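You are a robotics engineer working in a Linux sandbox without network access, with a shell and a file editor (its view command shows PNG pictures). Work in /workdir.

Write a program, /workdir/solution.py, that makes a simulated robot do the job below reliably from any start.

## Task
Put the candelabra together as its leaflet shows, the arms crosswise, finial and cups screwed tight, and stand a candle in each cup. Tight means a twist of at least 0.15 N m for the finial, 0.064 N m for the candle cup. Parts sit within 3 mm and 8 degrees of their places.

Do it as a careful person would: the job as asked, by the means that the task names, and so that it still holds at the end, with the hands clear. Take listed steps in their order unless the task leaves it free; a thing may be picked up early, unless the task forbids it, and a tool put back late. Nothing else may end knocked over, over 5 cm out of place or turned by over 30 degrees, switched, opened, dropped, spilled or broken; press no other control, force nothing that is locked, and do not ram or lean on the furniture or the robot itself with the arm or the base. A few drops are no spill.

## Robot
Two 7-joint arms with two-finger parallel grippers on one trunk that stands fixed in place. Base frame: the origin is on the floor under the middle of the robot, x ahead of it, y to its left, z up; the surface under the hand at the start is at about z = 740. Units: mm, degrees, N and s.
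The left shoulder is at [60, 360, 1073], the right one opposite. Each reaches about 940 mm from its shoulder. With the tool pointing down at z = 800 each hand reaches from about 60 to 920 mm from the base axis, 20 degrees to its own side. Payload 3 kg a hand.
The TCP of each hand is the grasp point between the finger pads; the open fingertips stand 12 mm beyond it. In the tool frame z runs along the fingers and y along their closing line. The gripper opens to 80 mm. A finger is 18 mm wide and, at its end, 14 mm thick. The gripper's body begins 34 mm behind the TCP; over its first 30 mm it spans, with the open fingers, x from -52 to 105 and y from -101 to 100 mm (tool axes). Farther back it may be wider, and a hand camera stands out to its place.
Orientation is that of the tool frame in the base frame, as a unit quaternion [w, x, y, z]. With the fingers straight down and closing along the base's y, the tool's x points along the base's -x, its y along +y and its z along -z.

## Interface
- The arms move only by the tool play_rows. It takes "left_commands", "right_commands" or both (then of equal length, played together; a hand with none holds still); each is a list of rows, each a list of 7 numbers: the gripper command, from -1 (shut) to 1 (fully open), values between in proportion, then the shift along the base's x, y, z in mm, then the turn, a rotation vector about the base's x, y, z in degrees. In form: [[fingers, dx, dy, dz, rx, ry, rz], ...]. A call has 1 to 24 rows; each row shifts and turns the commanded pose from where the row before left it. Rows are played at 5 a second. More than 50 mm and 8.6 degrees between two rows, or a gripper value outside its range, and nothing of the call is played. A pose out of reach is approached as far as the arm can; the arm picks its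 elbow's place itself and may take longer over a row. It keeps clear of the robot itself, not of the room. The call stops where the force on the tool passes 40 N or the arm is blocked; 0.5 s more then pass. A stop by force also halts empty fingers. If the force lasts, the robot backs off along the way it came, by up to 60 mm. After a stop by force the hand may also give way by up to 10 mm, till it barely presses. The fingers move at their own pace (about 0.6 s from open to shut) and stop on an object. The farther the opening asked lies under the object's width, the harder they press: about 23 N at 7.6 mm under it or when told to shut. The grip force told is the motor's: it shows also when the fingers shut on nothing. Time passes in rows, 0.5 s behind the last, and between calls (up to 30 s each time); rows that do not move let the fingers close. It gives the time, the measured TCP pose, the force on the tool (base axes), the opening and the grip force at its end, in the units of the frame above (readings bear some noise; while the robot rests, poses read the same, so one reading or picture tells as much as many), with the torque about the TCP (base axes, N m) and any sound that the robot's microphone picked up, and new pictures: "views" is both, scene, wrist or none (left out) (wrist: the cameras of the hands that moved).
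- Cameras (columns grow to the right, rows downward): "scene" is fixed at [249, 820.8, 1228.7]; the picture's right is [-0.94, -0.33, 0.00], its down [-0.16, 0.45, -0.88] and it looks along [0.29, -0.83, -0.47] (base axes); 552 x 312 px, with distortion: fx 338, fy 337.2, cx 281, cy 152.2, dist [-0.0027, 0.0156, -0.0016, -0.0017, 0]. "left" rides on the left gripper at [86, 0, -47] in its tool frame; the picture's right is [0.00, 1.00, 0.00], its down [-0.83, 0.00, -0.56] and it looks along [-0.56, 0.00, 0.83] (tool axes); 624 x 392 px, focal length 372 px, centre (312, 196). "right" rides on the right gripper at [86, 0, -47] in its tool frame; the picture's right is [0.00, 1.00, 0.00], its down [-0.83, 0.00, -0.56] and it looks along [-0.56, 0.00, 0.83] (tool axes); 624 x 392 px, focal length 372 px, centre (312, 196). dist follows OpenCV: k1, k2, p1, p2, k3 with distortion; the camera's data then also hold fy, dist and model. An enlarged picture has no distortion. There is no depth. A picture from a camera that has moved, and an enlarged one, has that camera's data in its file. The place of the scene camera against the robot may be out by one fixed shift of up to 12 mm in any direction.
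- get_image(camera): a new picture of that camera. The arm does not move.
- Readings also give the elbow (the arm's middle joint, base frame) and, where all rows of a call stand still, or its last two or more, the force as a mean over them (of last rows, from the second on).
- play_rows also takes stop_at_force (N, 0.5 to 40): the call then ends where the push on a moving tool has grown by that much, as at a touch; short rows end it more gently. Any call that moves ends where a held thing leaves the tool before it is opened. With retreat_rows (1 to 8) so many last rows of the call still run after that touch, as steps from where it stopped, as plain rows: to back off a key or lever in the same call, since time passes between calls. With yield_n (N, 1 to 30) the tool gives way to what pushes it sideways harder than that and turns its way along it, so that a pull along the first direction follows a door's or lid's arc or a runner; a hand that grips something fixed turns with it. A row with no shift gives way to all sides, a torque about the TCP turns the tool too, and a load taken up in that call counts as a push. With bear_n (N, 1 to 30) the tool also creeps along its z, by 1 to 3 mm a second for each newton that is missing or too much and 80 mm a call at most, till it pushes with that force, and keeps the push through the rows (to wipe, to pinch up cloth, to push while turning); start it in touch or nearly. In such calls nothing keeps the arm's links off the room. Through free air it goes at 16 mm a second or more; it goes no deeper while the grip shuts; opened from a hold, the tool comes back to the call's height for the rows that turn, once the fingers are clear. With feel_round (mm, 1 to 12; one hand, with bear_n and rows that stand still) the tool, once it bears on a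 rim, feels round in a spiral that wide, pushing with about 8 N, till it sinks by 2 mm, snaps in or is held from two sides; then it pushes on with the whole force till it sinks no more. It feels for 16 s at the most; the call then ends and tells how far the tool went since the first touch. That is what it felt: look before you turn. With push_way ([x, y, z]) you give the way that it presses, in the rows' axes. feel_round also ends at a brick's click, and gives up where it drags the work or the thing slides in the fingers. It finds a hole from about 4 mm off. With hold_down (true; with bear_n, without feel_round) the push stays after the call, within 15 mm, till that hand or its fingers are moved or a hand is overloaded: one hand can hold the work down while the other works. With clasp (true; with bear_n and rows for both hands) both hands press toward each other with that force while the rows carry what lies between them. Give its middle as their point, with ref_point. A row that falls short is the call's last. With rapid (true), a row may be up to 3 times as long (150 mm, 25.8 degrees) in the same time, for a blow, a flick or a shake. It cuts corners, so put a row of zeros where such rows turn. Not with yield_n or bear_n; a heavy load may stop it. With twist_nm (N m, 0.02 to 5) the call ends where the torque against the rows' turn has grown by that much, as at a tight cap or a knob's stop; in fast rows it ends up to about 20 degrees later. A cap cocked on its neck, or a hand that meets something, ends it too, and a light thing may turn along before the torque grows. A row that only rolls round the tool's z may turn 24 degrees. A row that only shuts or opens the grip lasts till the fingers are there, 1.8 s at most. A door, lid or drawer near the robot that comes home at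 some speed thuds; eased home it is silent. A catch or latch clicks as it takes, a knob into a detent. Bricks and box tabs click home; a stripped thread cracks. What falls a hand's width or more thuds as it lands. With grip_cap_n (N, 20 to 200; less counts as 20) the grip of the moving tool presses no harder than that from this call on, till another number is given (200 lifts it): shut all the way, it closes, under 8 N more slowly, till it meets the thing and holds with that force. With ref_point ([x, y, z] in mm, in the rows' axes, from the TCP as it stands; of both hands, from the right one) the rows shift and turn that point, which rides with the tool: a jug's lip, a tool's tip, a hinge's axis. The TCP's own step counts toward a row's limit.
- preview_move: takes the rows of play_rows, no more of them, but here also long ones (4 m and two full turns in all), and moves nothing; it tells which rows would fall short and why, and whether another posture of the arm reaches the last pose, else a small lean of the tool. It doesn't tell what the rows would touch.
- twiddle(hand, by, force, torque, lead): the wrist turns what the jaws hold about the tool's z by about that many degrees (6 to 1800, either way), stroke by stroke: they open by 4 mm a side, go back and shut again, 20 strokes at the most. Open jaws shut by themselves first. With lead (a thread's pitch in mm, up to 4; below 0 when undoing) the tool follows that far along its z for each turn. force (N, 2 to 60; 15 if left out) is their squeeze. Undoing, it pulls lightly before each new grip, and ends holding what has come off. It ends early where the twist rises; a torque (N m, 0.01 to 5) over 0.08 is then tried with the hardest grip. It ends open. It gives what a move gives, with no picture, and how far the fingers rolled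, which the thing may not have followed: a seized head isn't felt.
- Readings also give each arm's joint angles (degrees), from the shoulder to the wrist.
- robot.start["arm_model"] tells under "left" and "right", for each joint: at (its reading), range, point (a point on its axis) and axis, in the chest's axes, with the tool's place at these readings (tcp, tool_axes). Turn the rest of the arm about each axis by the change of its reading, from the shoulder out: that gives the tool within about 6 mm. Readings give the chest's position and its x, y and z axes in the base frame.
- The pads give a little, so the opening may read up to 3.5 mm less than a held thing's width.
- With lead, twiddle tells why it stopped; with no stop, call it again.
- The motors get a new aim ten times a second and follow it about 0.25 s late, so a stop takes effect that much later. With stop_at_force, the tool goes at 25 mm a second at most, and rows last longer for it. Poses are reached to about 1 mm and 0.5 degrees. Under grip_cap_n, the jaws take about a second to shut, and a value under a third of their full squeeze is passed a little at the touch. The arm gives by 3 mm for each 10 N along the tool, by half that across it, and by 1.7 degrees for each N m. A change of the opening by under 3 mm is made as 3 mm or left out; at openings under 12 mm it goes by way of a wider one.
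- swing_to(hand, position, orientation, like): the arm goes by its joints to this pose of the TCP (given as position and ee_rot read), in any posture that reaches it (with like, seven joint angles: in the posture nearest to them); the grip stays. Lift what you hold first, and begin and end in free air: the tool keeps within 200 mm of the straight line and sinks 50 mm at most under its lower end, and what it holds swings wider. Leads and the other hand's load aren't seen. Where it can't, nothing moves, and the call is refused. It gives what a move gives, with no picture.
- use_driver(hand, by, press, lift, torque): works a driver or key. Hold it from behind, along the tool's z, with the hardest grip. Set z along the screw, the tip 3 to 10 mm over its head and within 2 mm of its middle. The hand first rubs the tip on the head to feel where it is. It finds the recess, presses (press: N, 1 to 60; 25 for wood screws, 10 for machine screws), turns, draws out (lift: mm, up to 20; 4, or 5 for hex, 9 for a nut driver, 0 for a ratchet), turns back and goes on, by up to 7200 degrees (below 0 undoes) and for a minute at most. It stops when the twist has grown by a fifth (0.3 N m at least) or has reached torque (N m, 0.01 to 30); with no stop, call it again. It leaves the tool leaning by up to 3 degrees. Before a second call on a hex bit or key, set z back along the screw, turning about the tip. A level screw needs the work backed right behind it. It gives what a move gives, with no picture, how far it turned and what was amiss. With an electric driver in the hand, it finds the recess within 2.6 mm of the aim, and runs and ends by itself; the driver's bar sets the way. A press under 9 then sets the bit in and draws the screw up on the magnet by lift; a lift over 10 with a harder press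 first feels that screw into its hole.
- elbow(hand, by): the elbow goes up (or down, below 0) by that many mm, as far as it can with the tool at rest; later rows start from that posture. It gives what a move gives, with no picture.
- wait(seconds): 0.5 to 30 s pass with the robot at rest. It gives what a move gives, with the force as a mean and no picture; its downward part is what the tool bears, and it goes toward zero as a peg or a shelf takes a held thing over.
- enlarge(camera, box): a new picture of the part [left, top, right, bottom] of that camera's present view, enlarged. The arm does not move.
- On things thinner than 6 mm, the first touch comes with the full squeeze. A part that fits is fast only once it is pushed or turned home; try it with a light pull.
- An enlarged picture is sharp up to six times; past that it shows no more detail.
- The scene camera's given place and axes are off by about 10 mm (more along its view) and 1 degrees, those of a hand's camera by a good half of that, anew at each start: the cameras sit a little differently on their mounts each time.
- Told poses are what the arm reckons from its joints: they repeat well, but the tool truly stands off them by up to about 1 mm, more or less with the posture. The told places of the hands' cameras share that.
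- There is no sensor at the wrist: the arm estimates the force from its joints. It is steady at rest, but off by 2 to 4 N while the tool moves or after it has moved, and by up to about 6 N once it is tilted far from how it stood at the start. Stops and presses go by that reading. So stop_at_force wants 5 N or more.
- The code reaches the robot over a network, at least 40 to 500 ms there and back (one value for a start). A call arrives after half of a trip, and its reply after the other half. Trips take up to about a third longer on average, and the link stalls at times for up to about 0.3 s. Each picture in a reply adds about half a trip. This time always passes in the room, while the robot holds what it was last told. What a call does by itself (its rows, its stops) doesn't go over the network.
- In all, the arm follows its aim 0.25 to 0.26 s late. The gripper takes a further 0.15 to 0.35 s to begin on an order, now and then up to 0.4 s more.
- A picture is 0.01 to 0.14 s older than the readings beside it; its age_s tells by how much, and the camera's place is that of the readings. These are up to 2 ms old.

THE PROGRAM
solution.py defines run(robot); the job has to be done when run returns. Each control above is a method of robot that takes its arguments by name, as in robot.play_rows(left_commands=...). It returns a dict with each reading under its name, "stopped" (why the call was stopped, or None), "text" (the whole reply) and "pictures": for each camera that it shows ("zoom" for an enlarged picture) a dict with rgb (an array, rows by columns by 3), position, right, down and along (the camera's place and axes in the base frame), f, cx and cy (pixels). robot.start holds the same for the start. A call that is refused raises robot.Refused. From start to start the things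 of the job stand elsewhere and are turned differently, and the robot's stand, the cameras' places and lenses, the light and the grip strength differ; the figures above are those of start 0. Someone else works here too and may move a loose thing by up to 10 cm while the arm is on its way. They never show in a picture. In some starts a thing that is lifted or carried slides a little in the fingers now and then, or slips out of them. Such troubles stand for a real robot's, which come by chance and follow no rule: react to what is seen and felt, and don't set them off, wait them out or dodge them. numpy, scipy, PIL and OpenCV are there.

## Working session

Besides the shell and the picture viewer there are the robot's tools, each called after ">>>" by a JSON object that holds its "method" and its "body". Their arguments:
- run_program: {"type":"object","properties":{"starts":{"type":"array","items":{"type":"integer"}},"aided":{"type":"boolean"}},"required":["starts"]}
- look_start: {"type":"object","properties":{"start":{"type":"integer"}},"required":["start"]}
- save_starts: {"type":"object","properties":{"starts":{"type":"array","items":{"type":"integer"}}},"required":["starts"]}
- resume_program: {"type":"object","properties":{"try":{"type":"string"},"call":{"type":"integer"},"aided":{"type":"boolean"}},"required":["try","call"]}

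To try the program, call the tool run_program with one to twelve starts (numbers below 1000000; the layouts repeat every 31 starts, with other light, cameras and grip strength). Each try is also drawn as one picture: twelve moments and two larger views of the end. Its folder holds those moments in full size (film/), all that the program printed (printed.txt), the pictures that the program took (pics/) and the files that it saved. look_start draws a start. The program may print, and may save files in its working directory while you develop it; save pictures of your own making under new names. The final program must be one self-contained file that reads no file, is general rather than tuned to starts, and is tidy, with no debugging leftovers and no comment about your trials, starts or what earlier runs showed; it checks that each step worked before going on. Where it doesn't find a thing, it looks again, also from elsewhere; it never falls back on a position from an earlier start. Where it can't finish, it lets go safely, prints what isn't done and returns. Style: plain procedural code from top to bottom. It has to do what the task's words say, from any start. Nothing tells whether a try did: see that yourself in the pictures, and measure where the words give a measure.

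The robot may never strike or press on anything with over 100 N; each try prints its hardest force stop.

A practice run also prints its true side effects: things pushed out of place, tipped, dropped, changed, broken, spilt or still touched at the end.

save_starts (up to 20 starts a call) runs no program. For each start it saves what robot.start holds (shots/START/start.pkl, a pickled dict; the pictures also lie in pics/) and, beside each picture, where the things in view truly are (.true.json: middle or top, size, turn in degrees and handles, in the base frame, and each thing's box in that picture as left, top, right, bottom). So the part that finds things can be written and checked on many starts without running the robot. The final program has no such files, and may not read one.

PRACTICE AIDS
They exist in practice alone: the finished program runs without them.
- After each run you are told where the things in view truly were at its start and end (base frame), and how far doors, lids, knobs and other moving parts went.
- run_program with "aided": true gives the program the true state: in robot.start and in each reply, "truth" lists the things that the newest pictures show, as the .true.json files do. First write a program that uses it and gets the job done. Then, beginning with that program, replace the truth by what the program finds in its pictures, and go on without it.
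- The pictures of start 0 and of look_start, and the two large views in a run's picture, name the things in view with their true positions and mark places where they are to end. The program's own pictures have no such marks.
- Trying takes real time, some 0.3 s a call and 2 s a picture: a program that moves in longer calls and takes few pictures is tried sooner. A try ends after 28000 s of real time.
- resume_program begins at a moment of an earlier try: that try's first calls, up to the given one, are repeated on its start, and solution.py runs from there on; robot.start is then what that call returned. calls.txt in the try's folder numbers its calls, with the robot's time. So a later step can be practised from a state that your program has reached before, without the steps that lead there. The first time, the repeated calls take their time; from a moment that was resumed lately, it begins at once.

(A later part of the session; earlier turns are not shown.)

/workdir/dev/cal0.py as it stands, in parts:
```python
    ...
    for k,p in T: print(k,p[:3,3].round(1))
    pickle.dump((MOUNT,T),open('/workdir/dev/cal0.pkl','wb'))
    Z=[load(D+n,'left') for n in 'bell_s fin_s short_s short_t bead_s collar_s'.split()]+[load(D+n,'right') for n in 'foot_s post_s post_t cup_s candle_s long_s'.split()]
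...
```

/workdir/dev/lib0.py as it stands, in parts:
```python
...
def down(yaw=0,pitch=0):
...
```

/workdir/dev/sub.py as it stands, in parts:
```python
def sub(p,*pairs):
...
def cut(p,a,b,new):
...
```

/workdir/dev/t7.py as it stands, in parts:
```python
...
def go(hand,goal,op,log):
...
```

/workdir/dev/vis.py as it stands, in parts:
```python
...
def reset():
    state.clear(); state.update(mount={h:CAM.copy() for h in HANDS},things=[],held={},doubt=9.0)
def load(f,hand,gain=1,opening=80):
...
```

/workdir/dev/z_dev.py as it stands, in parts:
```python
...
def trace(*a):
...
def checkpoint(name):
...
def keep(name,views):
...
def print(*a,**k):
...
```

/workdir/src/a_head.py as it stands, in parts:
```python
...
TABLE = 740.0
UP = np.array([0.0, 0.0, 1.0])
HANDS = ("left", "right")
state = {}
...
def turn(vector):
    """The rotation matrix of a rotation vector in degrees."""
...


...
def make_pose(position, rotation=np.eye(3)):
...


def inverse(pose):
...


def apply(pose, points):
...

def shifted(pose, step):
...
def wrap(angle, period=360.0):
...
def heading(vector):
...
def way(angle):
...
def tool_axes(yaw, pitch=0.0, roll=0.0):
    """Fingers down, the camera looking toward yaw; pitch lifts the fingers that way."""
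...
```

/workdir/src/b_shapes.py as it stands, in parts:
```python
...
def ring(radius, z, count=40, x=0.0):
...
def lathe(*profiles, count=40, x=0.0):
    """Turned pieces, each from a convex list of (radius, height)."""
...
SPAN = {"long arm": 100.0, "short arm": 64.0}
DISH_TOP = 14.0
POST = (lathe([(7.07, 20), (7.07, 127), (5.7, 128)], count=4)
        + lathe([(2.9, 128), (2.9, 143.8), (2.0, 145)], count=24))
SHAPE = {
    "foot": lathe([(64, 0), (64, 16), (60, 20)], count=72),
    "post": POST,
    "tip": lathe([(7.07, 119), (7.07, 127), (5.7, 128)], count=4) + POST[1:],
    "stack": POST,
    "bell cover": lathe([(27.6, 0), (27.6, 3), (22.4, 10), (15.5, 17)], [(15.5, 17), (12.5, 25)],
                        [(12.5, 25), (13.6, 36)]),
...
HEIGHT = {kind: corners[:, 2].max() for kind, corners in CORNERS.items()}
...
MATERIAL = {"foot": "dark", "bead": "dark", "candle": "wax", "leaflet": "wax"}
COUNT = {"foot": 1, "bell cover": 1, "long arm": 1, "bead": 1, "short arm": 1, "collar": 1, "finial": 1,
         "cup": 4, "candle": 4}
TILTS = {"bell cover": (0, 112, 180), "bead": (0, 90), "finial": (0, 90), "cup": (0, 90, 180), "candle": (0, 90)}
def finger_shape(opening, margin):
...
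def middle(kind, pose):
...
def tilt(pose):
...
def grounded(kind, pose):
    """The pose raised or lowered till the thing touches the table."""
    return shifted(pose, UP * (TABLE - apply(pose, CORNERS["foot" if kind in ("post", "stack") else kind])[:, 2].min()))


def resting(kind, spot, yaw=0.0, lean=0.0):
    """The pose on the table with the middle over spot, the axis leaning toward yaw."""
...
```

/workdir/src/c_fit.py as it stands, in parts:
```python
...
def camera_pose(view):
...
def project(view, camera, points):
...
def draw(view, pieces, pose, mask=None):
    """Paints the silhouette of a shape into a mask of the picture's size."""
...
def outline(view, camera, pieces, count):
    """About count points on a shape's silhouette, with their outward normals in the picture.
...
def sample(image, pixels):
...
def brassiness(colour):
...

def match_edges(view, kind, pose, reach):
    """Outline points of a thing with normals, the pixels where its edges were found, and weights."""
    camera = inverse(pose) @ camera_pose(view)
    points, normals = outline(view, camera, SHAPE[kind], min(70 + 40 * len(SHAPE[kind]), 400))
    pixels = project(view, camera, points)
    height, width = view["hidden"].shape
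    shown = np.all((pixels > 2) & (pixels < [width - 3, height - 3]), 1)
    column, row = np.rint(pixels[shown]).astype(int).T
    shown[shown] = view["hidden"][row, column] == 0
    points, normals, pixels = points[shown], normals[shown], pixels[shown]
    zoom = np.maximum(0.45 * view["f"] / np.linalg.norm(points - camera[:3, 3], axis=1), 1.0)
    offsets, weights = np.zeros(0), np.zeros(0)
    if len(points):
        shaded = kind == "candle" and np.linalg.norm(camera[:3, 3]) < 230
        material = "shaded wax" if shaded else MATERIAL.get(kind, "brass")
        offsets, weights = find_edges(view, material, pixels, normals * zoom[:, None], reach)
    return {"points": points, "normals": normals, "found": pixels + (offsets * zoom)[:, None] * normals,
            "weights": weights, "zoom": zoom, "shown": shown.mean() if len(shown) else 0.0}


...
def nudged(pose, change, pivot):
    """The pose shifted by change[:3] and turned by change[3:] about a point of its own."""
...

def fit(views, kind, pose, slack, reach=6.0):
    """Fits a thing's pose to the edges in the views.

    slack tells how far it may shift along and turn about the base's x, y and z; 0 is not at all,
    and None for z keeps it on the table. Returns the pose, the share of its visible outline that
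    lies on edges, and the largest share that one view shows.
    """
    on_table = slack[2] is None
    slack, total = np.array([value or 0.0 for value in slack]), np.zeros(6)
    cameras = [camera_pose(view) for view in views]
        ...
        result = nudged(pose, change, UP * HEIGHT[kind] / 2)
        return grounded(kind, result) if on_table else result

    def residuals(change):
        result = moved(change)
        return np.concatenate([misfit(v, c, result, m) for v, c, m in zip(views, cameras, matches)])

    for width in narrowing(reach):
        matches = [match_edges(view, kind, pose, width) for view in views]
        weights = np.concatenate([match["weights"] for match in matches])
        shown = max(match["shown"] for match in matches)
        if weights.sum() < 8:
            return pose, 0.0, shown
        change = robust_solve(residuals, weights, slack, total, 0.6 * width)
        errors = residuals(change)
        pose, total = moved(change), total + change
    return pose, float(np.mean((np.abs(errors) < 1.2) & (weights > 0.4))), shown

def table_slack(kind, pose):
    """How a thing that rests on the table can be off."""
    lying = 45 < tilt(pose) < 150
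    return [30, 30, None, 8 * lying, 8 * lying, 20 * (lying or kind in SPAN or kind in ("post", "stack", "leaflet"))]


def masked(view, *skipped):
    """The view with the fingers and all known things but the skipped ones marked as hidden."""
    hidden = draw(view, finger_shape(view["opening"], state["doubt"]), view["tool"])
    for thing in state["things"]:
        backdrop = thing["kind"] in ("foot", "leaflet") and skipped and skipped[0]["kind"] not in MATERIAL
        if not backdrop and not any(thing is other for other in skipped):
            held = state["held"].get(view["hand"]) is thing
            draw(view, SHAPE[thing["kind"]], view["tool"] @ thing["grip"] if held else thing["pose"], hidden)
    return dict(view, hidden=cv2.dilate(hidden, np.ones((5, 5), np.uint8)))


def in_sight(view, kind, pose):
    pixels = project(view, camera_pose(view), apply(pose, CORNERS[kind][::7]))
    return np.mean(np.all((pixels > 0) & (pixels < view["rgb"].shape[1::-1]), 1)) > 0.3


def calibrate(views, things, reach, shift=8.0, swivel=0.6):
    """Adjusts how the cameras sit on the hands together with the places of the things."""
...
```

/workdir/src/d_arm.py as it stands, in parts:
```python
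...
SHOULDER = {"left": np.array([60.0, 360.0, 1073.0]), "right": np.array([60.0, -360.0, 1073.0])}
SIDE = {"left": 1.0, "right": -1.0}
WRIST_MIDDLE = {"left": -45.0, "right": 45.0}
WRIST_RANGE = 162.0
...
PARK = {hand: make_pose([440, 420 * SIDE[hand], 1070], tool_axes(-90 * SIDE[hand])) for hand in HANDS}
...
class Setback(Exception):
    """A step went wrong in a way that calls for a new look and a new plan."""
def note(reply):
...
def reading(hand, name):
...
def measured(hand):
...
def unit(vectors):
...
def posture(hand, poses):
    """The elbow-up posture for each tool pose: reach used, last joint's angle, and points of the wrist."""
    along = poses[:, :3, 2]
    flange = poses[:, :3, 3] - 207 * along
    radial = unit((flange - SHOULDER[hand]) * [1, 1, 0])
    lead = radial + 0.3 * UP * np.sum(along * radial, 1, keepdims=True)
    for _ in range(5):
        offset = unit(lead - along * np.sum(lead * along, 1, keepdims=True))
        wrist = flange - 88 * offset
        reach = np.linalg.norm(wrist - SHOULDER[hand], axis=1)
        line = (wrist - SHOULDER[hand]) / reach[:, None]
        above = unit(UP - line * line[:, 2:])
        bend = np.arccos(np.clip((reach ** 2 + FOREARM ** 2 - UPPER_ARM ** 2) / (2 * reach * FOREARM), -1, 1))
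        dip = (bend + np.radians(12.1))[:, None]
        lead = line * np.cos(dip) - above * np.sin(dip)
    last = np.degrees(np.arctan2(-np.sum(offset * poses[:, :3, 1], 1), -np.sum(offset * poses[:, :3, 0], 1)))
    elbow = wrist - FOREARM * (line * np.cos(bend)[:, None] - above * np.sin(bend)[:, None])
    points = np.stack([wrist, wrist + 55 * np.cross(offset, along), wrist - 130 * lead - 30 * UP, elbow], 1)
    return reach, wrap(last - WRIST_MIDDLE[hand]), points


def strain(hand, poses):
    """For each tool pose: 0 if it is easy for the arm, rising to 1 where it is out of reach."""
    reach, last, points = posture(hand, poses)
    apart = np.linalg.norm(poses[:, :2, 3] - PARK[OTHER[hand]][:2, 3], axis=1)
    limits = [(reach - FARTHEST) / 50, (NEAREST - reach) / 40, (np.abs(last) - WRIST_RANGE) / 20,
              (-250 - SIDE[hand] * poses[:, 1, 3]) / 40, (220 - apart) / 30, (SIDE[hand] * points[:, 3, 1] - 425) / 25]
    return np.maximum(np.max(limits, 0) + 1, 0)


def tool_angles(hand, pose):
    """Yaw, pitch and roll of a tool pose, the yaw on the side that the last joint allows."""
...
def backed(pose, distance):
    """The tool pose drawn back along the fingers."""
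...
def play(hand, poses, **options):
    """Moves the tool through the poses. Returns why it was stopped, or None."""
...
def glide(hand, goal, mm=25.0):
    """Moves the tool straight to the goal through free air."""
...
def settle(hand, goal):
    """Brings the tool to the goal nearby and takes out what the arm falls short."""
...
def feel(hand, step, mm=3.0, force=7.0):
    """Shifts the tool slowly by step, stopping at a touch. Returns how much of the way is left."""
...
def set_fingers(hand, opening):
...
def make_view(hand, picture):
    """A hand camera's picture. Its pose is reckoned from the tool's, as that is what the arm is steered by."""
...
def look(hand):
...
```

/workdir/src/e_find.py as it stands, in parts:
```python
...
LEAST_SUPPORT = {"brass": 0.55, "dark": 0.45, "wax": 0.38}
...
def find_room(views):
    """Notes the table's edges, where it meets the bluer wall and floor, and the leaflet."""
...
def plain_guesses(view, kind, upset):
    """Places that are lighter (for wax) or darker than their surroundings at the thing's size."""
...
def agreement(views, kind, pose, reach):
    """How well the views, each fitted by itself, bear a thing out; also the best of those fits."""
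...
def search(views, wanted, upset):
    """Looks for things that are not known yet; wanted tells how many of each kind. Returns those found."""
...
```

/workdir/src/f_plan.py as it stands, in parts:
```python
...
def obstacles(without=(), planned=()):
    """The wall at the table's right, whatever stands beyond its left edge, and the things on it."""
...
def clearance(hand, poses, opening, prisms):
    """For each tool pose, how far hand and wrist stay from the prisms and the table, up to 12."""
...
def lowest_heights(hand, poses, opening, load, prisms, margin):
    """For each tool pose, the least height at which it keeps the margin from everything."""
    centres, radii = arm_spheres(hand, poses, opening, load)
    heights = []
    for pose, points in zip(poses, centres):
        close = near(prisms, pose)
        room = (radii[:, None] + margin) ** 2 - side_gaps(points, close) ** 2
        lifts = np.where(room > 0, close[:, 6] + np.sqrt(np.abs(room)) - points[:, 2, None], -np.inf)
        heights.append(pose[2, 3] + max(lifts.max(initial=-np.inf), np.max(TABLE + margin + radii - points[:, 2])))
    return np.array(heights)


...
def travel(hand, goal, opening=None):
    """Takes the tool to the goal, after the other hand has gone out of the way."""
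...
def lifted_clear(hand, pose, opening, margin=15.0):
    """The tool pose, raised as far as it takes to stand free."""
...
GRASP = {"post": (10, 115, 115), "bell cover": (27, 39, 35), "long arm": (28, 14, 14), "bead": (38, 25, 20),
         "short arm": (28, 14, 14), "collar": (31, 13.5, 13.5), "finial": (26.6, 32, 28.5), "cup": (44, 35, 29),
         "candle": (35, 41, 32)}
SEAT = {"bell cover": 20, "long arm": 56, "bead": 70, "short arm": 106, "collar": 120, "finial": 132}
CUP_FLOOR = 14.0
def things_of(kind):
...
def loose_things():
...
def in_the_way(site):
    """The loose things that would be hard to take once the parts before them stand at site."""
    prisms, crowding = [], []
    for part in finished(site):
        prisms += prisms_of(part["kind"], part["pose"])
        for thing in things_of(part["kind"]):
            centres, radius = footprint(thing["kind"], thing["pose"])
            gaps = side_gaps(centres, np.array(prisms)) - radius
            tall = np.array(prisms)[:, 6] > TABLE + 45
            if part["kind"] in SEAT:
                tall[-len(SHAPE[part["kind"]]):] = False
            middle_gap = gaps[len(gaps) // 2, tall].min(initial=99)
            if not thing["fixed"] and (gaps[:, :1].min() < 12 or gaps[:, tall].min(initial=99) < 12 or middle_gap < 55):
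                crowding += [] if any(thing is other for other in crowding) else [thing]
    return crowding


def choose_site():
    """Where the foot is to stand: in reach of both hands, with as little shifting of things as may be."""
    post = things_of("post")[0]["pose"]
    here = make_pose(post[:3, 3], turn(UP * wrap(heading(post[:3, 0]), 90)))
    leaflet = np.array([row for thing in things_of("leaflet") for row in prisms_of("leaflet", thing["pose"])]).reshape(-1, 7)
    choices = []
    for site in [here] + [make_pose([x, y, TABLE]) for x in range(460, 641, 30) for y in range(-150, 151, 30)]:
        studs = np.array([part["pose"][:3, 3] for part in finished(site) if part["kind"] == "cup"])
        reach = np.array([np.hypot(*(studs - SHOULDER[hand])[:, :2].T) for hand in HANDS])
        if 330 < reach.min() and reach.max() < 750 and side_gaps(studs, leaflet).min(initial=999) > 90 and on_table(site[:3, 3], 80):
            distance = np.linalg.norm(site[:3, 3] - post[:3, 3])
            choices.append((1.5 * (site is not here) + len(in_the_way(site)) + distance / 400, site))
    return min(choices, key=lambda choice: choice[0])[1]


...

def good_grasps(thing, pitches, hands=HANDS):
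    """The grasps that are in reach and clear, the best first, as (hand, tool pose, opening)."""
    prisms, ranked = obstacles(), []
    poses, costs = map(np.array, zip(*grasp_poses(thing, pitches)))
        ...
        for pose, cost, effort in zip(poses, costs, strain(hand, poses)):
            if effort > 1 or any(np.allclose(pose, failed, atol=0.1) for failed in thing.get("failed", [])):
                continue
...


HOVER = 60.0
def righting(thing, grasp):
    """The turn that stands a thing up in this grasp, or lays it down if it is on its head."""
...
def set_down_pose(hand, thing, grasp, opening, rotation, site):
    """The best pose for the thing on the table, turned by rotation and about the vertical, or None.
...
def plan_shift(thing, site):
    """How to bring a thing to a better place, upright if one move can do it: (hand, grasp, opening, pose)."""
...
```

```bash
cd /workdir; cp -r src src_old1; cat > /tmp/ed.py <<'EOF'
import sys;sys.path.insert(0,'/workdir/dev')
from sub import *
sub('src/b_shapes.py','''POST = (lathe([(7.07, 20), (7.07, 127), (5.7, 128)], count=4)
        + lathe([(2.9, 128), (2.9, 143.8), (2.0, 145)], count=24))
''','','''    "post": POST,
    "tip": lathe([(7.07, 119), (7.07, 127), (5.7, 128)], count=4) + POST[1:],
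    "stack": POST,
''','''    "post": lathe([(7.07, 20), (7.07, 127), (5.7, 128)], count=4) + lathe([(2.9, 128), (2.9, 143.8), (2.0, 145)], count=24),
''','CORNERS["foot" if kind in ("post", "stack") else kind]','CORNERS["foot" if kind == "post" else kind]')
sub('src/c_fit.py','def match_edges(view, kind, pose, reach):','def match_edges(view, kind, pose, reach, extra=()):',
'''    points, normals = outline(view, camera, SHAPE[kind], min(70 + 40 * len(SHAPE[kind]), 400))
''','''    pieces = [*SHAPE[kind], *extra]
    points, normals = outline(view, camera, pieces, min(70 + 40 * len(pieces), 600))
''','def fit(views, kind, pose, slack, reach=6.0):\n    """Fits a thing\'s pose to the edges in the views.','def fit(views, kind, pose, slack, reach=6.0, extra=()):\n    """Fits a thing\'s pose, with the extra pieces that it carries, to the edges in the views.',
'match_edges(view, kind, pose, width) for view in views]\n        weights','match_edges(view, kind, pose, width, extra) for view in views]\n        weights',
'("post", "stack", "leaflet")','("post", "leaflet")')
cut('src/c_fit.py','def masked','def in_sight','''def masked(view, *subjects):
    """The view with the fingers marked as hidden, and all known things that cover or look like the subjects."""
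    hidden = draw(view, finger_shape(view["opening"], state["doubt"]), view["tool"])
    held = state["held"].get(view["hand"])

    def place(thing):
        return view["tool"] @ thing["grip"] if thing is held else thing["pose"]

    def distance(thing):
        return np.linalg.norm(middle(thing["kind"], place(thing)) - camera_pose(view)[:3, 3])

    for thing in state["things"]:
        backdrop = (subjects and subjects[0]["kind"] not in MATERIAL and thing["kind"] in MATERIAL
                    and (thing["kind"] in ("foot", "leaflet") or distance(thing) > distance(subjects[0])))
        if not backdrop and not among(thing, subjects):
            draw(view, SHAPE[thing["kind"]], place(thing), hidden)
    return dict(view, hidden=cv2.dilate(hidden, np.ones((5, 5), np.uint8)))


def among(thing, things):
    return any(thing is other for other in things)


''')
sub('src/d_arm.py','''    """The elbow-up posture for each tool pose: reach used, last joint's angle, and points of the wrist."""''',
'''    """The elbow-up posture for each tool pose.

    Returns the reach used, the last joint's angle, points of wrist and elbow, and how far the wrist is bent down.
    """''','''    return reach, wrap(last - WRIST_MIDDLE[hand]), points
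''','''    droop = -np.sum(along * (line * np.sin(dip) + above * np.cos(dip)), 1)
    return reach, wrap(last - WRIST_MIDDLE[hand]), points, droop
''','reach, last, points = posture(hand, poses)','reach, last, points, droop = posture(hand, poses)',
'(np.abs(last) - WRIST_RANGE) / 20,\n','(np.abs(last) - WRIST_RANGE) / 20, (0.1 - droop) / 0.1,\n')
sub('src/f_plan.py','np.max(TABLE + margin + radii - points[:, 2])','np.max(TABLE + HEIGHT["candle"] + margin + radii - points[:, 2])',
'"""For each tool pose, the least height at which it keeps the margin from everything."""','"""For each tool pose, the least height at which it keeps the margin from everything, and from a stray part."""',
'crowding += [] if any(thing is other for other in crowding) else [thing]','crowding += [] if among(thing, crowding) else [thing]',
'"candle": (35, 41, 32)','"candle": (36, 39, 31)','any(np.allclose(pose, failed, atol=0.1) for failed in thing.get("failed", []))','any(alike(pose, failed) for failed in state["failed"])',
'def good_grasps','''def alike(pose, other):
    return np.linalg.norm(pose[:3, 3] - other[:3, 3]) < 4 and np.abs(pose[:3, :3] - other[:3, :3]).max() < 0.2


def good_grasps''','''    return min(choices, key=lambda choice: choice[0])[1]''','''    return min(choices, key=lambda choice: choice[0], default=(0, here))[1]''')
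sub('dev/vis.py','things=[],held={},doubt=9.0)','things=[],held={},doubt=9.0,failed=[])')
EOF
python3 /tmp/ed.py
cat > src/g_track.py <<'EOF'


# ---------------------------------------------------------------- keeping track of things

def riders(thing):
    """All that sits on a thing, directly or not."""
    return [rider for other in state["things"] if other.get("on") is thing for rider in (other, *riders(other))]


def update(thing, pose):
    """Notes a thing's new pose; what sits on it goes along."""
    change = pose @ inverse(thing["pose"])
    for other in (thing, *riders(thing)):
        other["pose"] = change @ other["pose"]


def forget(thing):
    state["things"] = [other for other in state["things"] if not among(other, (thing, *riders(thing)))]


def best_fit(views, thing, guesses, slack, reaches=(6, 20)):
    """The best fit of a thing with the brass on it, from the guesses; None if the pictures don't bear it out."""
    group = [thing] + [rider for rider in riders(thing) if rider["kind"] not in MATERIAL]
    extra = [apply(inverse(thing["pose"]) @ rider["pose"], piece) for rider in group[1:] for piece in SHAPE[rider["kind"]]]
    views = [masked(view, *group) for view in views]
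    least, best = LEAST_SUPPORT[MATERIAL.get(thing["kind"], "brass")], (None, 0.0)
    for reach, guess in ((reach, guess) for reach in reaches for guess in guesses):
        pose, support, _ = fit(views, thing["kind"], guess, slack, reach, extra)
        state["top"] = support
        if support > max(least, best[1] + 0.03):
            best = pose, support
    trace("   fit", thing["kind"], best[1] or state["top"], "none" if best[0] is None else best[0][:3, 3] - thing["pose"][:3, 3], best[0])
    return best[0]


def confirm(views, thing, slack):
    """Fits a thing anew where it should be. Tells whether it is there."""
    pose = best_fit(views, thing, [thing["pose"]], slack)
    if pose is not None:
        if slack[2] is None and 45 < tilt(pose) < 150:
            pose = resting(thing["kind"], middle(thing["kind"], pose), heading(pose[:3, 2]), tilt(pose))
        update(thing, pose)
    return pose is not None


def confirm_stack(views):
    """Fits the post with all that is on it, and each arm within its play."""
    post = things_of("post")[0]
    arms = [rider for rider in riders(post) if rider["kind"] in SPAN]
    clamped = any(rider["kind"] == "finial" for rider in riders(post))
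    if not confirm(views, post, [5, 5, None, 0, 0, 8 * clamped]):
        post["lost"] = True
        raise Setback("the foot is not where it was")
    for arm in arms:
        confirm(views, arm, [0, 0, 0, 0, 0, 3])
    if arms:
        confirm(views, post, [2, 2, None, 0, 0, 0])


def confirm_grip(views, thing):
    """Fits how the held thing lies between the fingers, in case it has slid down or turned."""
    seen = things_of("foot")[0] if thing["kind"] == "post" else thing
    tool = make_pose(0, views[-1]["tool"][:3, :3])
    views = [dict(masked(view, seen), tool=tool) for view in views]
    spin, start = 3 * (thing["kind"] in SPAN), tool @ thing["grip"]
    slid = [fit(views, seen["kind"], shifted(start, -UP * drop), [0.15, 0.15, 5, 0, 0, spin], 6)[:2] for drop in (0, 5, 10, 15)]
    pose, support = max(slid, key=lambda result: result[1] - 0.01 * abs(result[0][2, 3] - start[2, 3]))
    turned, better, _ = fit(views, seen["kind"], pose, [5, 5, 5, 6, 6, spin], 20)
    trace("   grip", thing["kind"], [round(s[1], 2) for s in slid], pose[:3, 3] - start[:3, 3], "free", better, turned[:3, 3] - start[:3, 3], tilt(turned))
    if better > support + 0.2:
        pose, support = turned, better
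    if support > 0.4:
        thing["grip"] = inverse(tool) @ pose


def missing():
    counts = {kind: count - len(things_of(kind)) for kind, count in COUNT.items()}
    return {kind: count for kind, count in counts.items() if count > 0}


def find_post(views):
    """Finds the foot, and from there the post with whatever is on it, however it is turned."""
    if not things_of("post"):
        post = {"kind": "post", "pose": things_of("foot")[0]["pose"], "fixed": True}
        things_of("foot")[0].update(on=post, fixed=True)
        state["things"].append(post)
    post = things_of("post")[0]
    known, spots = state["things"], [post["pose"][:3, 3]]
    if post.get("lost"):
        state["things"] = [thing for thing in known if not among(thing, (post, *riders(post)))]
        bare = [masked(view) for view in views]
        state["things"] = known
        fits = [fit(bare, kind, pose, table_slack(kind, pose), 14) for view in bare for kind, pose in plain_guesses(view, "foot", False)]
        spots += [pose[:3, 3] for pose, _, _ in sorted(fits, key=lambda result: -result[1] * result[2])[:3]]
    guesses = [make_pose(spot, turn(UP * yaw) @ post["pose"][:3, :3]) for spot in spots
               for yaw in sorted(range(-90, 90, 15) if len(riders(post)) > 2 else range(-45, 45, 15), key=abs)]
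    views = [view for view in views if any(in_sight(view, "post", make_pose(spot)) for spot in spots)]
    pose = best_fit(views, post, guesses, [3, 3, None, 0, 0, 15], (6,)) if views else None
    if pose is not None:
        update(post, pose)
    post["lost"] = pose is None and post.get("lost", False)


SURVEY = [(440, 420, 0, -15), (620, 340, 0, 0), (640, 90, 0, 0), (620, 220, -90, 0), (440, 90, 0, -12), (450, 300, -90, 0)]
SECOND_SURVEY = [(560, 330, 25, 0), (680, 400, -35, 0), (560, 120, 45, 0), (450, 200, 50, 0), (470, 20, -130, 0)]


def survey_views(stations):
    views = []
    for hand in HANDS:
        for x, y, yaw, pitch in stations:
            goal = make_pose([x, y * SIDE[hand], 1080], tool_axes(yaw * SIDE[hand], pitch))
            if "table" in state:
                travel(hand, goal)
            else:
                glide(hand, goal, 40)
            views.append(look(hand))
        glide(hand, PARK[hand], 40)
    return views


def survey():
    """Finds the table, the leaflet and the parts, and with their help how the cameras sit."""
    for hand in HANDS:
        glide(hand, shifted(state["aim"][hand], UP * (1080 - state["aim"][hand][2, 3])), 40)
        glide(hand, make_pose(PARK[hand][:3, 3], tool_axes(0)), 40)
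    views = survey_views(SURVEY)
    for reach in (14, 4):
        state["things"] = []
        find_room(views)
        state["things"] += search(views, COUNT, False)
        if loose_things():
            calibrate(views, loose_things(), reach)
            state["doubt"] = 1.5
    if missing():
        views += survey_views(SECOND_SURVEY)
        state["things"] += search(views, missing(), True)
    if not things_of("foot"):
        raise Setback("the foot is not found")
    find_post(views)
    trace("surveyed", missing())


def review(views):
    """Checks the things that the views show, and looks for those that are not where they were."""
    if things_of("post")[0].get("lost"):
        find_post(views)
    for thing in loose_things():
        seen = [masked(view, thing) for view in views if in_sight(view, thing["kind"], thing["pose"])]
        if seen and not among(thing, state["held"].values()) and agreement(seen, thing["kind"], thing["pose"], 4)[0] < -0.1:
            trace("   gone", thing["kind"], thing["pose"])
            forget(thing)
    if missing():
        found = search(views, missing(), True)
        trace("   found", *[item for thing in found for item in (thing["kind"], thing["pose"], thing["score"])], missing())
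        state["things"] += found


def look_around(hand):
    """Looks over the table round the hand, and then over all of it, till every part is accounted for."""
    centre = np.clip(state["aim"][hand][:3, 3], [380, -420, 1040], [640, 420, 1040])
    views = []
    for back, yaw in ((50, 0), (0, -70 * SIDE[hand])):
        goal = make_pose(centre - back * way(0), tool_axes(yaw))
        if strain(hand, goal[None])[0] < 1:
            travel(hand, goal)
            views.append(look(hand))
    review(views)
    for stations in (SURVEY, SECOND_SURVEY):
        if missing() or things_of("post")[0].get("lost"):
            views += survey_views(stations)
            review(views)


def align_cameras():
    """Turns each hand on the spot above the post, which shows just where its axis runs in its camera."""
    post = things_of("post")[0]
    views = []
    for hand in HANDS:
        for yaw in (50, -10, -70, -130):
            travel(hand, make_pose(post["pose"][:3, 3] + UP * 200, tool_axes(yaw * SIDE[hand])), 80)
            views.append(look(hand))
        if not confirm(views[-4:], post, [5, 5, None, 0, 0, 15]):
            post["lost"] = True
            raise Setback("the foot is not where it was")
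        calibrate(views[-4:], [post], 4, 0.3, 0.001)
    post["pose"] = make_pose(post["pose"][:3, 3], turn(UP * wrap(heading(post["pose"][:3, 0]), 90)))
    things_of("foot")[0]["pose"] = post["pose"]
EOF
rm src/g_act.py
cat > src/h_act.py <<'EOF'


# ---------------------------------------------------------------- taking and setting down

def pick(hand, thing, grasp, opening):
    """Takes a thing from the table, after a close look at it, and lifts it a little."""
    kind, before, planned = thing["kind"], thing["pose"], grasp
    travel(hand, backed(grasp, HOVER), opening)
    state["failed"].append(planned)
    if not confirm([look(hand)], thing, table_slack(kind, before)):
        thing["lost"] = True
        if not thing["fixed"]:
            forget(thing)
        raise Setback(f"the {kind} is not where it was seen")
    grasp = thing["pose"] @ inverse(before) @ grasp
    if np.linalg.norm(grasp[:3, 3] - planned[:3, 3]) > 6:
        raise Setback(f"the {kind} has moved")
    settle(hand, backed(grasp, HOVER - 10))
    if feel(hand, (HOVER - 10) * grasp[:3, 2], 4) > 2.5:
        raise Setback(f"the hand met something on its way to the {kind}")
    tool = measured(hand)
    width = set_fingers(hand, 0)
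    trace("width", kind, hand, width, reading(hand, "gripper_force"), tool_angles(hand, tool))
    if not -5.5 < width - GRASP[kind][0] < 2.5:
        raise Setback(f"the fingers missed the {kind}")
    state["failed"].pop()
    grip = inverse(tool) @ thing["pose"]
    along = grip[:3, 2] @ -grip[:3, 3]
    thing["grip"] = shifted(grip, [0, -(grip[1, 3] + along * grip[1, 2]), 0])
    state["held"][hand] = thing
    glide(hand, shifted(state["aim"][hand], UP * 30), 10)


def let_go(hand, opening):
    """Opens the fingers and draws the hand back along them."""
    state["held"].pop(hand, None)
    set_fingers(hand, opening)
    glide(hand, backed(state["aim"][hand], HOVER), 15)


def set_down(hand, thing, pose, opening):
    """Lowers the held thing till it touches the table at that pose, and lets go."""
    travel(hand, shifted(pose @ inverse(thing["grip"]), UP * 62))
    confirm_grip([look(hand)], thing)
    glide(hand, shifted(pose @ inverse(thing["grip"]), UP * 60))
    left = feel(hand, -UP * 48, 5)
    left = left + 12 if left > 2.5 else feel(hand, -UP * 15, 1.5, 6) - 3
    trace("set down", thing["kind"], left)
    if left > 16:
        raise Setback(f"something is in the way of the {thing['kind']}")
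    update(thing, grounded(thing["kind"], shifted(pose, (measured(hand) @ thing["grip"] - pose)[:3, 3])))
    let_go(hand, opening)


def shift(thing, site):
    """Brings a thing to a better place on the table."""
    plan = plan_shift(thing, site)
    if plan is None:
        raise Setback(f"there is no way to take the {thing['kind']}")
    hand, grasp, opening, pose = plan
    trace("shift", thing["kind"], hand, thing["pose"], pose)
    pick(hand, thing, grasp, opening)
    set_down(hand, thing, pose, opening)


def fetch(kind, hands):
    """Takes a part of that kind from above, after bringing it in or standing it up if need be."""
    site = things_of("post")[0]["pose"]
    for _ in range(4):
        parts = [thing for thing in things_of(kind) if not thing["fixed"]]
        if not parts:
            raise Setback(f"the {kind} is not found")
        parts.sort(key=lambda thing: np.linalg.norm(thing["pose"][:2, 3] - site[:2, 3]))
        for thing in parts:
            for hand, grasp, opening in good_grasps(thing, (0,), hands) if tilt(thing["pose"]) < 20 else ():
                pick(hand, thing, grasp, opening)
                return hand, thing
        shift(parts[0], site)
    raise Setback(f"the {kind} can't be taken from above")


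# ---------------------------------------------------------------- putting parts on

# For each threaded part: how high it rests on its stud before it is turned, the twist that
# ends the turning (N m), and the last turn and the push down that make sure of it.
THREAD = {"finial": (6.0, 0.2, 10.0, 2.5), "cup": (3.0, 0.14, 4.0, 0.0)}
PITCH = 1.0
PROBES = [(0, 0), (1.6, 0), (-1.6, 0), (0, 1.6), (0, -1.6), (3.2, 0), (-3.2, 0)]


def turning_room(hand, kind, target, without):
    """The widest range of yaws, as (highest, lowest), through which the open hand can turn over a part at the target."""
    point = apply(target, UP * GRASP[kind][1])
    about = heading(point - SHOULDER[hand]) + WRIST_MIDDLE[hand]
    yaws = about + np.arange(-155.0, 156.0, 5)
    poses = np.array([make_pose(point, tool_axes(yaw)) for yaw in yaws])
    free = strain(hand, poses) < 0.9
    if kind != "finial":
        free &= clearance(hand, poses, GRASP[kind][0] + 21, obstacles(without)) > 5
    labels, count = ndimage.label(free)
    if not count:
        return 0.0, 0.0
    widest = yaws[labels == np.argmax(np.bincount(labels)[1:]) + 1]
    return widest[-1], widest[0]


def placing_poses(hand, kind, grip, target):
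    """The tool poses in reach that hold a part at the target, the handiest first."""
    yaws = (0, 180) if kind in SPAN else range(0, 360, 10)
    poses = np.array([target @ make_pose(0, turn(UP * yaw)) @ inverse(grip) for yaw in yaws])
    angles = np.array([tool_angles(hand, pose)[0] for pose in poses])
    effort = np.maximum(strain(hand, poses), strain(hand, np.array([shifted(pose, UP * 100) for pose in poses])))
    cost = 8 * effort + np.abs(angles - tool_angles(hand, state["aim"][hand])[0]) / 90
    if kind in ("cup", "candle"):
        inward = heading(things_of("post")[0]["pose"][:3, 3] - target[:3, 3])
        cost += np.abs(wrap(angles - inward)) / 20 - clearance(hand, poses, GRASP[kind][0] + 14, obstacles())
    return [poses[i] for i in np.argsort(cost) if effort[i] < 1.1]


def able_hands(kind, target):
    """The hands that can put a part on at the target, and turn it there if it has a thread."""
    grip = inverse(make_pose(UP * GRASP[kind][1], tool_axes(0)))
    hands = [hand for hand in HANDS if placing_poses(hand, kind, grip, target)
             and (kind not in THREAD or np.subtract(*turning_room(hand, kind, target, ())) >= 35)]
    if not hands:
        raise Setback(f"the place of the {kind} is out of reach")
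    return hands


def aim_at(hand, thing, base, offset, entry):
    """Looks at the base and the held thing from two sides. Returns the tool pose that seats the thing."""
    poses = placing_poses(hand, thing["kind"], thing["grip"], base["pose"] @ offset)
    if not poses:
        raise Setback(f"the place of the {thing['kind']} is out of reach")
    tool, views = poses[0], []
    spin = heading((inverse(base["pose"] @ offset) @ tool @ thing["grip"])[:3, 0])
    sides = [lifted_clear(hand, shifted(tool, UP * (entry + 35) + 65 * side * tool[:3, 1]), reading(hand, "grip_width"))
             for side in (1, -1)]
    for pose in sorted(sides, key=lambda pose: np.linalg.norm(pose[:3, 3] - state["aim"][hand][:3, 3])):
        travel(hand, pose if strain(hand, pose[None])[0] < 1.1 else shifted(tool, UP * (entry + 70)))
        views.append(look(hand))
    confirm_grip(views[-1:], thing)
    keep("aim", views)
    confirm_stack(views)
    if base["kind"] != "post":
        confirm(views, base, [0.5, 0.5, 0.2, 0, 0, 1.0 * (base["kind"] in SPAN)])
    return base["pose"] @ offset @ make_pose(0, turn(UP * spin)) @ inverse(thing["grip"])


def put_on(hand, thing, base, offset):
    """Lowers the held thing over its post or stud, or into its cup, feeling for the way in."""
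    kind = thing["kind"]
    entry = HEIGHT[base["kind"]] - offset[2, 3]
    seated = aim_at(hand, thing, base, offset, entry)
    travel(hand, shifted(seated, UP * (entry + 22)))
    thing.update(pose=base["pose"] @ offset, on=base, place=offset, fixed=True)
    lowest = THREAD[kind][0] - 1 if kind in THREAD else -1.0
    if base["kind"] == "post":
        lowest = max(lowest, base["pose"][2, 3] + HEIGHT["post"] - 31 - seated[2, 3])
    for probe in PROBES:
        goal = shifted(seated, seated[:3, :2] @ probe)
        if probe == PROBES[0]:
            glide(hand, shifted(goal, UP * (entry + 16)))
            above = entry + 16
        settle(hand, shifted(goal, UP * above))
        left = feel(hand, UP * (lowest - above), 1.2 if kind in ("cup", "candle") else 2.0, 6)
        if left > 3.0:
            depth = thing["grip"][2, 3]
            confirm_grip([look(hand)], thing)
            left -= thing["grip"][2, 3] - depth
            lowest += thing["grip"][2, 3] - depth
        trace("put on", kind, probe, "left", left, "above seat", lowest + left, reading(hand, "ft_force"))
        if left <= 3.0:
            return
        above = measured(hand)[2, 3] - seated[2, 3] + 5
        glide(hand, shifted(state["aim"][hand], UP * 5), 5)
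    feel(hand, UP * (entry + 22 - above), 5)
    thing.update(on=None, fixed=False)
    raise Setback(f"the {kind} does not go on")


def screw(hand, thing, axis):
    """Turns a part that sits on its stud till it is tight. axis is a point on the stud's axis."""
    kind = thing["kind"]
    rest, twist, last_turn, push = THREAD[kind]
    highest, lowest = turning_room(hand, kind, thing["pose"], (thing,))
    height, turned, stops = thing["pose"][2, 3] + GRASP[kind][1] + rest, thing.get("turned", 0.0), 0
    needed = 360 * rest / PITCH
    trace("screw", kind, hand, highest, lowest)
    while stops < (1 if turned > 0.75 * needed else 3):
        if turned > 1.7 * needed or highest - lowest < 25:
            raise Setback(f"the {kind} does not get tight")
        state["opening"][hand] = GRASP[kind][0] + 12
        glide(hand, make_pose([*axis[:2], height - min(turned, needed) / 360 * PITCH], tool_axes(highest)))
        reply = note(state["robot"].twiddle(hand=hand, by=float(highest - lowest), lead=PITCH, torque=twist))
        state["aim"][hand] = measured(hand)
        thing["turned"] = turned = turned + reply["fingers rolled"]
        stops = stops + 1 if reply["stopped"] else 0
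        if reply["stopped"]:
            trace("   twiddle", turned, reply["stopped"], tool_angles(hand, measured(hand)))
            if "twist" not in reply["stopped"] and "too hard" not in reply["stopped"]:
                raise Setback(f"turning the {kind}: {reply['stopped']}")
    glide(hand, make_pose(state["aim"][hand][:3, 3], tool_axes((highest + lowest) / 2)))
    set_fingers(hand, 0)
    start = shifted(state["aim"][hand], -UP * push)
    play(hand, [start] + [nudged(start, np.array([0, 0, 0, 0, 0, -angle]), np.zeros(3)) for angle in np.arange(1, last_turn + 1)])
    trace("   snug", reading(hand, "ft_torque"), reading(hand, "ft_force"))
    thing["tight"] = True


def covered(view, thing):
    """Whether a thing that isn't brass hides the brass that it sits on."""
    points = apply(thing["pose"], ring(7.0, 5.0 if thing["kind"] == "bead" else 28.0))
    return np.mean(brassiness(sample(view["rgb"], project(view, camera_pose(view), points)[None])) > 0.2) < 0.3


def height_over_seat(view, thing):
    """How far above its seat a part sits, or None if the view doesn't show it there."""
    if thing["kind"] in MATERIAL:
        return 0.0 if covered(view, thing) else None
    seat = thing["on"]["pose"] @ thing["place"]
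    guesses = [shifted(seat, UP * rise) for rise in range(0, 70 if thing["on"]["kind"] == "post" else 1, 8)]
    pose = best_fit([view], thing, guesses, [0.2, 0.2, 5, 0, 0, 4 * (thing["kind"] in SPAN)], (8,))
    return None if pose is None else pose[2, 3] - seat[2, 3]


def inspect(hand, thing):
    """Looks at a part that was put on, from a second side if need be. Returns its height over its seat."""
    for attempt in range(3):
        if attempt or np.linalg.norm(state["aim"][hand][:2, 3] - thing["pose"][:2, 3]) > 10:
            yaw = heading(thing["pose"][:3, 3] - SHOULDER[hand]) + WRIST_MIDDLE[hand] + 70 * (attempt - 1)
            travel(hand, lifted_clear(hand, make_pose(thing["pose"][:3, 3] + UP * 120, tool_axes(yaw)), 60), 60)
        view = look(hand)
        keep("seat", [view])
        base, thing["on"] = thing["on"], None
        try:
            confirm_stack([view])
        finally:
            thing.update(on=base, pose=base["pose"] @ thing["place"])
        rise = height_over_seat(view, thing)
        trace("seated", thing["kind"], rise)
        if rise is not None and rise < 2.5 + (thing["kind"] in THREAD and not thing.get("tight")) * 7:
            break
    if rise is None:
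        forget(thing)
        raise Setback(f"the {thing['kind']} is not in its place")
    return rise


def mount(kind, base, offset):
    """Puts a part of that kind in its place on the base, and checks it. Returns the part."""
    target = base["pose"] @ offset
    thing = next((part for part in things_of(kind) if part.get("on") is base and np.allclose(part["place"], offset)), None)
    if thing is not None and thing.get("done"):
        return thing
    hands = able_hands(kind, target) if thing is None else [min(HANDS, key=lambda hand: -SIDE[hand] * target[1, 3])]
    if thing is None:
        hand, thing = fetch(kind, hands)
        put_on(hand, thing, base, offset)
        axis = (measured(hand) @ thing["grip"])[:3, 3]
        state["held"].pop(hand)
        set_fingers(hand, GRASP[kind][0] + 12)
    else:
        hand = hands[0]
        inspect(hand, thing)
        axis = thing["pose"][:3, 3]
        if kind in THREAD and not thing.get("tight"):
            hand = max(HANDS, key=lambda hand: np.subtract(*turning_room(hand, kind, thing["pose"], (thing,))))
            grasp = make_pose(axis + UP * (GRASP[kind][1] + THREAD[kind][0]), tool_axes(np.mean(turning_room(hand, kind, thing["pose"], (thing,)))))
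            travel(hand, backed(grasp, HOVER), GRASP[kind][0] + 14)
            if feel(hand, -UP * HOVER, 4) > 2.5:
                raise Setback(f"the hand met something on its way to the {kind}")
    if kind in THREAD and not thing.get("tight"):
        checkpoint("screw")
        screw(hand, thing, axis)
    let_go(hand, GRASP[kind][0] + 12)
    if inspect(hand, thing) > 2.5:
        raise Setback(f"the {kind} sits too high")
    thing["done"] = True
    return thing
EOF
rm src/h_job.py
cat > src/i_job.py <<'EOF'


# ---------------------------------------------------------------- the job

def free_hand(hand):
    """Gets a hand out of wherever it is: it keeps hold of a loose part and lets go of anything else."""
    thing = state["held"].get(hand)
    loose = thing is not None and (thing["kind"] == "post" or not thing["fixed"])
    if loose and abs(reading(hand, "grip_width") - GRASP[thing["kind"]][0]) < 7:
        feel(hand, UP * 30, 5, 15)
        return
    if thing is not None:
        state["held"].pop(hand)
        thing["lost"] = True
        if not thing["fixed"]:
            forget(thing)
    if state["opening"][hand] == 0:
        set_fingers(hand, min(reading(hand, "grip_width") + 14, 80))
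    if state["aim"][hand][2, 3] < 1000:
        feel(hand, -HOVER * state["aim"][hand][:3, 2], 5, 15)


def put_aside(hand):
    """Sets what the hand holds down on a free spot."""
    thing = state["held"][hand]
    site = choose_site() if thing["kind"] == "post" else things_of("post")[0]["pose"]
    grasp, opening = state["aim"][hand], GRASP[thing["kind"]][0] + 20
    update(thing, grasp @ thing["grip"])
    if tilt(thing["pose"]) > 20 and thing["kind"] in TILTS and (righting(thing, grasp) @ grasp[:3, 2])[2] > -0.45:
        rotation = turn(unit(np.cross(thing["pose"][:3, 2], UP)) * (tilt(thing["pose"]) - 90))
    else:
        rotation = righting(thing, grasp)
    pose = set_down_pose(hand, thing, grasp, opening, rotation, site)
    if pose is None:
        raise Setback(f"there is no free spot for the {thing['kind']}")
    set_down(hand, thing, pose, opening)


def recover():
    """After a setback: frees the hands, looks where things are now, and sets down what is held."""
    busy = [hand for hand in HANDS if not np.allclose(state["aim"][hand], PARK[hand], atol=5)]
    for hand in busy:
        free_hand(hand)
    if things_of("post"):
        look_around(busy[0] if busy else HANDS[0])
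    for hand in list(state["held"]):
        put_aside(hand)


def persist(step, *arguments):
    """Does a step, looking again and trying anew after each setback."""
    for attempt in range(7):
        try:
            if attempt:
                recover()
            return step(*arguments)
        except Setback as setback:
            print(f"setback: {setback}")
            last = setback
    raise last


def begin():
    """Stands the foot where both hands can work on it, and puts the first part on."""
    post = things_of("post")[0]
    if len(riders(post)) == 1:
        site = choose_site()
        trace("site", site)
        for thing in in_the_way(site):
            shift(thing, site)
        if np.linalg.norm(site[:2, 3] - post["pose"][:2, 3]) > 5:
            shift(post, site)
        align_cameras()
        checkpoint("site")
    mount("bell cover", post, make_pose(UP * SEAT["bell cover"]))


def build():
    persist(begin)
    post = things_of("post")[0]
    for kind, seat in SEAT.items():
        persist(mount, kind, post, make_pose(UP * seat, turn(UP * 90 * (kind == "short arm"))))
        checkpoint(kind)
    cups = []
    for kind in SPAN:
        for end in (1, -1):
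            cups.append(persist(mount, "cup", things_of(kind)[0], make_pose([end * SPAN[kind], 0, DISH_TOP])))
            checkpoint("cup")
    for cup in cups:
        persist(mount, "candle", cup, make_pose(UP * CUP_FLOOR))
    checkpoint("end")


def run(robot):
    state.update(robot=robot, reply=robot.start, model=robot.start["arm_model"], things=[], held={}, gain={}, doubt=9.0,
                 mount={}, failed=[], opening={hand: 80 for hand in HANDS})
    state["aim"] = {hand: measured(hand) for hand in HANDS}
    for hand in HANDS:
        make_view(hand, robot.start["pictures"][hand])
    try:
        persist(survey)
        build()
    except Setback as setback:
        print(f"not finished: {setback}")
    for hand in HANDS:
        travel(hand, PARK[hand], 80)
EOF
./mk.sh; grep -n "fingers rolled\|rolled" runs/017_start3/calls.txt | head -3; cd dev; (python3 t7.py $(seq 0 15) > /tmp/a.txt 2>&1 &  python3 t7.py $(seq 16 30) > /tmp/b.txt 2>&1; wait); cat /tmp/a.txt /tmp/b.txt
```

```text
0 [ 473. -125.] 38 | long(30>30) coll(-45>-45) fini(-0>-0)l[627. 276.]106 fini(30>-60) cup(-15>-15) cup(-15>-15) cup(-15>-15) cup(-15>-15) cand(-30>-30) 5
1 [520. -60.] 0 post(-0>-0) | long(-38>-38) fini(-0>-0)l[622. 235.]94 fini(30>-60) 3
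right [ 695. -403.  795.] [20. -0.  0.] [490. 214. 920.] [ 0. -0.  0.]
right [490. 214. 920.] [ 0. -0.  0.] [ 679. -478.  835.] [ 0. -0.  0.]
right [ 603. -336.  799.] [ 0. -0.  0.] [490. 214. 954.] [ 0. -0.  0.]
right [490. 214. 954.] [ 0. -0.  0.] [ 518. -409.  839.] [-0. -0.  0.]
2 [490. 150.] 0 shor(-0>-0) post(-0>-0) | fini(30>-60) NOROUTE NOROUTE NOROUTE NOROUTE 6
3 [580. -60.] 0 post(-0>-0) | fini(30>-60) cand(-15>-15) cand(-15>-15) cand(-15>-15) cand(-15>-15) 5
4 [520.  30.] 0 long(-0>-0) post(-15>-15) | fini(30>-60) 4
5 [550.  60.] 0 post(-0>-0) | fini(30>-60) cup(-15>-15) cup(-15>-15) cup(-15>-15) cup(-15>-15) 5
6 [490. 120.] 0 coll(-0>-0) post(-45>-45) | fini(-0>-0)r[703. -10.]157 fini(30>-60) 4
left [908. 260. 776.] [-198.  -30.    0.] [720. 420. 781.] [132. -30.   0.]
left [700. 442. 808.] [132. -30.   0.] [720. 420. 814.] [-48.  -0.   0.]
7 [550.   0.] 0 cup(-0>-0) cup(-0>-0) post(-0>-0) | NOROUTE long(-30>-30) NOROUTE fini(-52>38) cand(-15>-15) 12
8 [520. -60.] 0 coll(-0>-0) cup(-0>-0) post(-0>-0) | bead(-15>-15) bead(-15>-15) bead(-15>-15) bead(-15>-15) fini(-0>-0)l[743.  88.]-160 fini(30>-60) cand(-30>-30) 9
9 [550. -90.] 0 cup(-0>-0) post(-0>-0) | long(-15>-15) long(-15>-15) long(-15>-15) long(-15>-15) fini(-0>-0)l[660. 175.]91 fini(30>-60) cup(-15>-15) cup(-15>-15) cup(-15>-15) cup(-15>-15) cup(15>15) 7
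left [718. 423. 814.] [-56.  -0.   0.] [701. 448. 808.] [-56.  30.  -0.]
10 [610.   0.] 0 post(-0>-0) | fini(-0>-0)l[734. 400.]124 NOROUTE fini(30>-60) cup(15>15) 3
11 [580. -60.] 0 fini(-52>38) post(-0>-0) | cup(-30>-30) cand(30>30) cand(-15>-15) 8
12 [550. -60.] 0 cup(-0>-0) post(-0>-0) | long(-15>-15) long(-15>-15) long(-15>-15) long(-15>-15) CANNOT short arm [758. -49.] fini(30>-60) cup(-30>-30) cand(-15>-15) cand(-60>-60) 7
13 [580.  30.] 0 post(-0>-0) | bead(15>15) shor(15>15) fini(30>-60) cup(30>30) 4
14 [486. -19.] -15 cup(-0>-0) | fini(30>-60) fini(-15>-15) fini(-15>-15) fini(-15>-15) 7
15 [580. -60.] 0 coll(-0>-0) post(-0>-0) | fini(30>-60) cup(15>15) cup(-15>-15) 5
16 [610.   0.] 0 post(-0>-0) | fini(-0>-0)l[562. 375.]95 fini(30>-60) cup(15>15) cand(15>15) 3
17 [580. -30.] 0 coll(-0>-0) post(-0>-0) | fini(-0>-0)l[596. 286.]-13 fini(30>-60) cup(-15>-15) cup(-15>-15) cup(-15>-15) cup(-15>-15) cand(-30>-30) 8
18 [490.  30.] 0 post(15>15) | fini(-0>-0)l[583. 235.]96 fini(30>-60) cand(30>30) 2
19 [490. -60.] 0 cup(-0>-0) post(-0>-0) | bead(15>15) fini(30>-60) cup(15>15) 6
20 [460.  90.] 0 fini(30>-60) post(-0>-0) | bell(30>30) bead(15>15) cand(15>15) 5
21 [550. -90.] 0 coll(-0>-0) post(-0>-0) | bead(-15>-15) fini(30>-60) CANNOT cup [ 470. -593.] cand(-15>-15) cand(30>30) cand(-45>-45) 6
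22 [460. -60.] 0 cup(-0>-0) post(-0>-0) | bead(30>30) fini(30>-60) 7
23 [580. -60.] 0 post(-0>-0) | fini(-0>-0)l[723. 356.]98 fini(30>-60) cup(15>15) cup(30>30) 3
24 [ 490. -120.] 0 cup(-0>-0) post(-0>-0) | bead(15>15) fini(-0>-0)l[686. -24.]104 fini(30>-60) cand(-15>-15) 4
25 [580. -60.] 0 cup(-0>-0) post(-0>-0) | long(15>15) fini(30>-60) cand(15>15) 4
left [720.  80. 795.] [-90.  -0.   0.] [ 490. -214.  920.] [ 0. -0.  0.]
left [ 490. -214.  920.] [ 0. -0.  0.] [595. -47. 839.] [50. -0.  0.]
26 [ 490. -150.] 0 cup(-0>-0) post(-0>-0) | fini(-0>-0)l[705. 340.]53 fini(30>-60) cup(30>30) NOROUTE NOROUTE CANNOT candle [ 956. -322.] 5
27 [460.  60.] 0 long(-0>-0) post(-0>-0) | fini(-0>-0)l[680.  95.]90 fini(30>-60) cup(15>15) 3
left [580. -60. 920.] [-0. -0.  0.] [383. 110. 808.] [-305.   30.    0.]
left [400. 135. 776.] [-305.   30.    0.] [402. 142. 794.] [ 55. -60.   0.]
28 [580. -60.] 0 post(-0>-0) | NOROUTE NOROUTE fini(30>-60) cup(30>30) 8
29 [490. -60.] 0 cup(-0>-0) post(-0>-0) | fini(-0>-0)l[711.  57.]68 fini(30>-60) 5
30 [ 460. -150.] 0 post(-0>-0) | coll(-45>-45) fini(30>-60) 7
```

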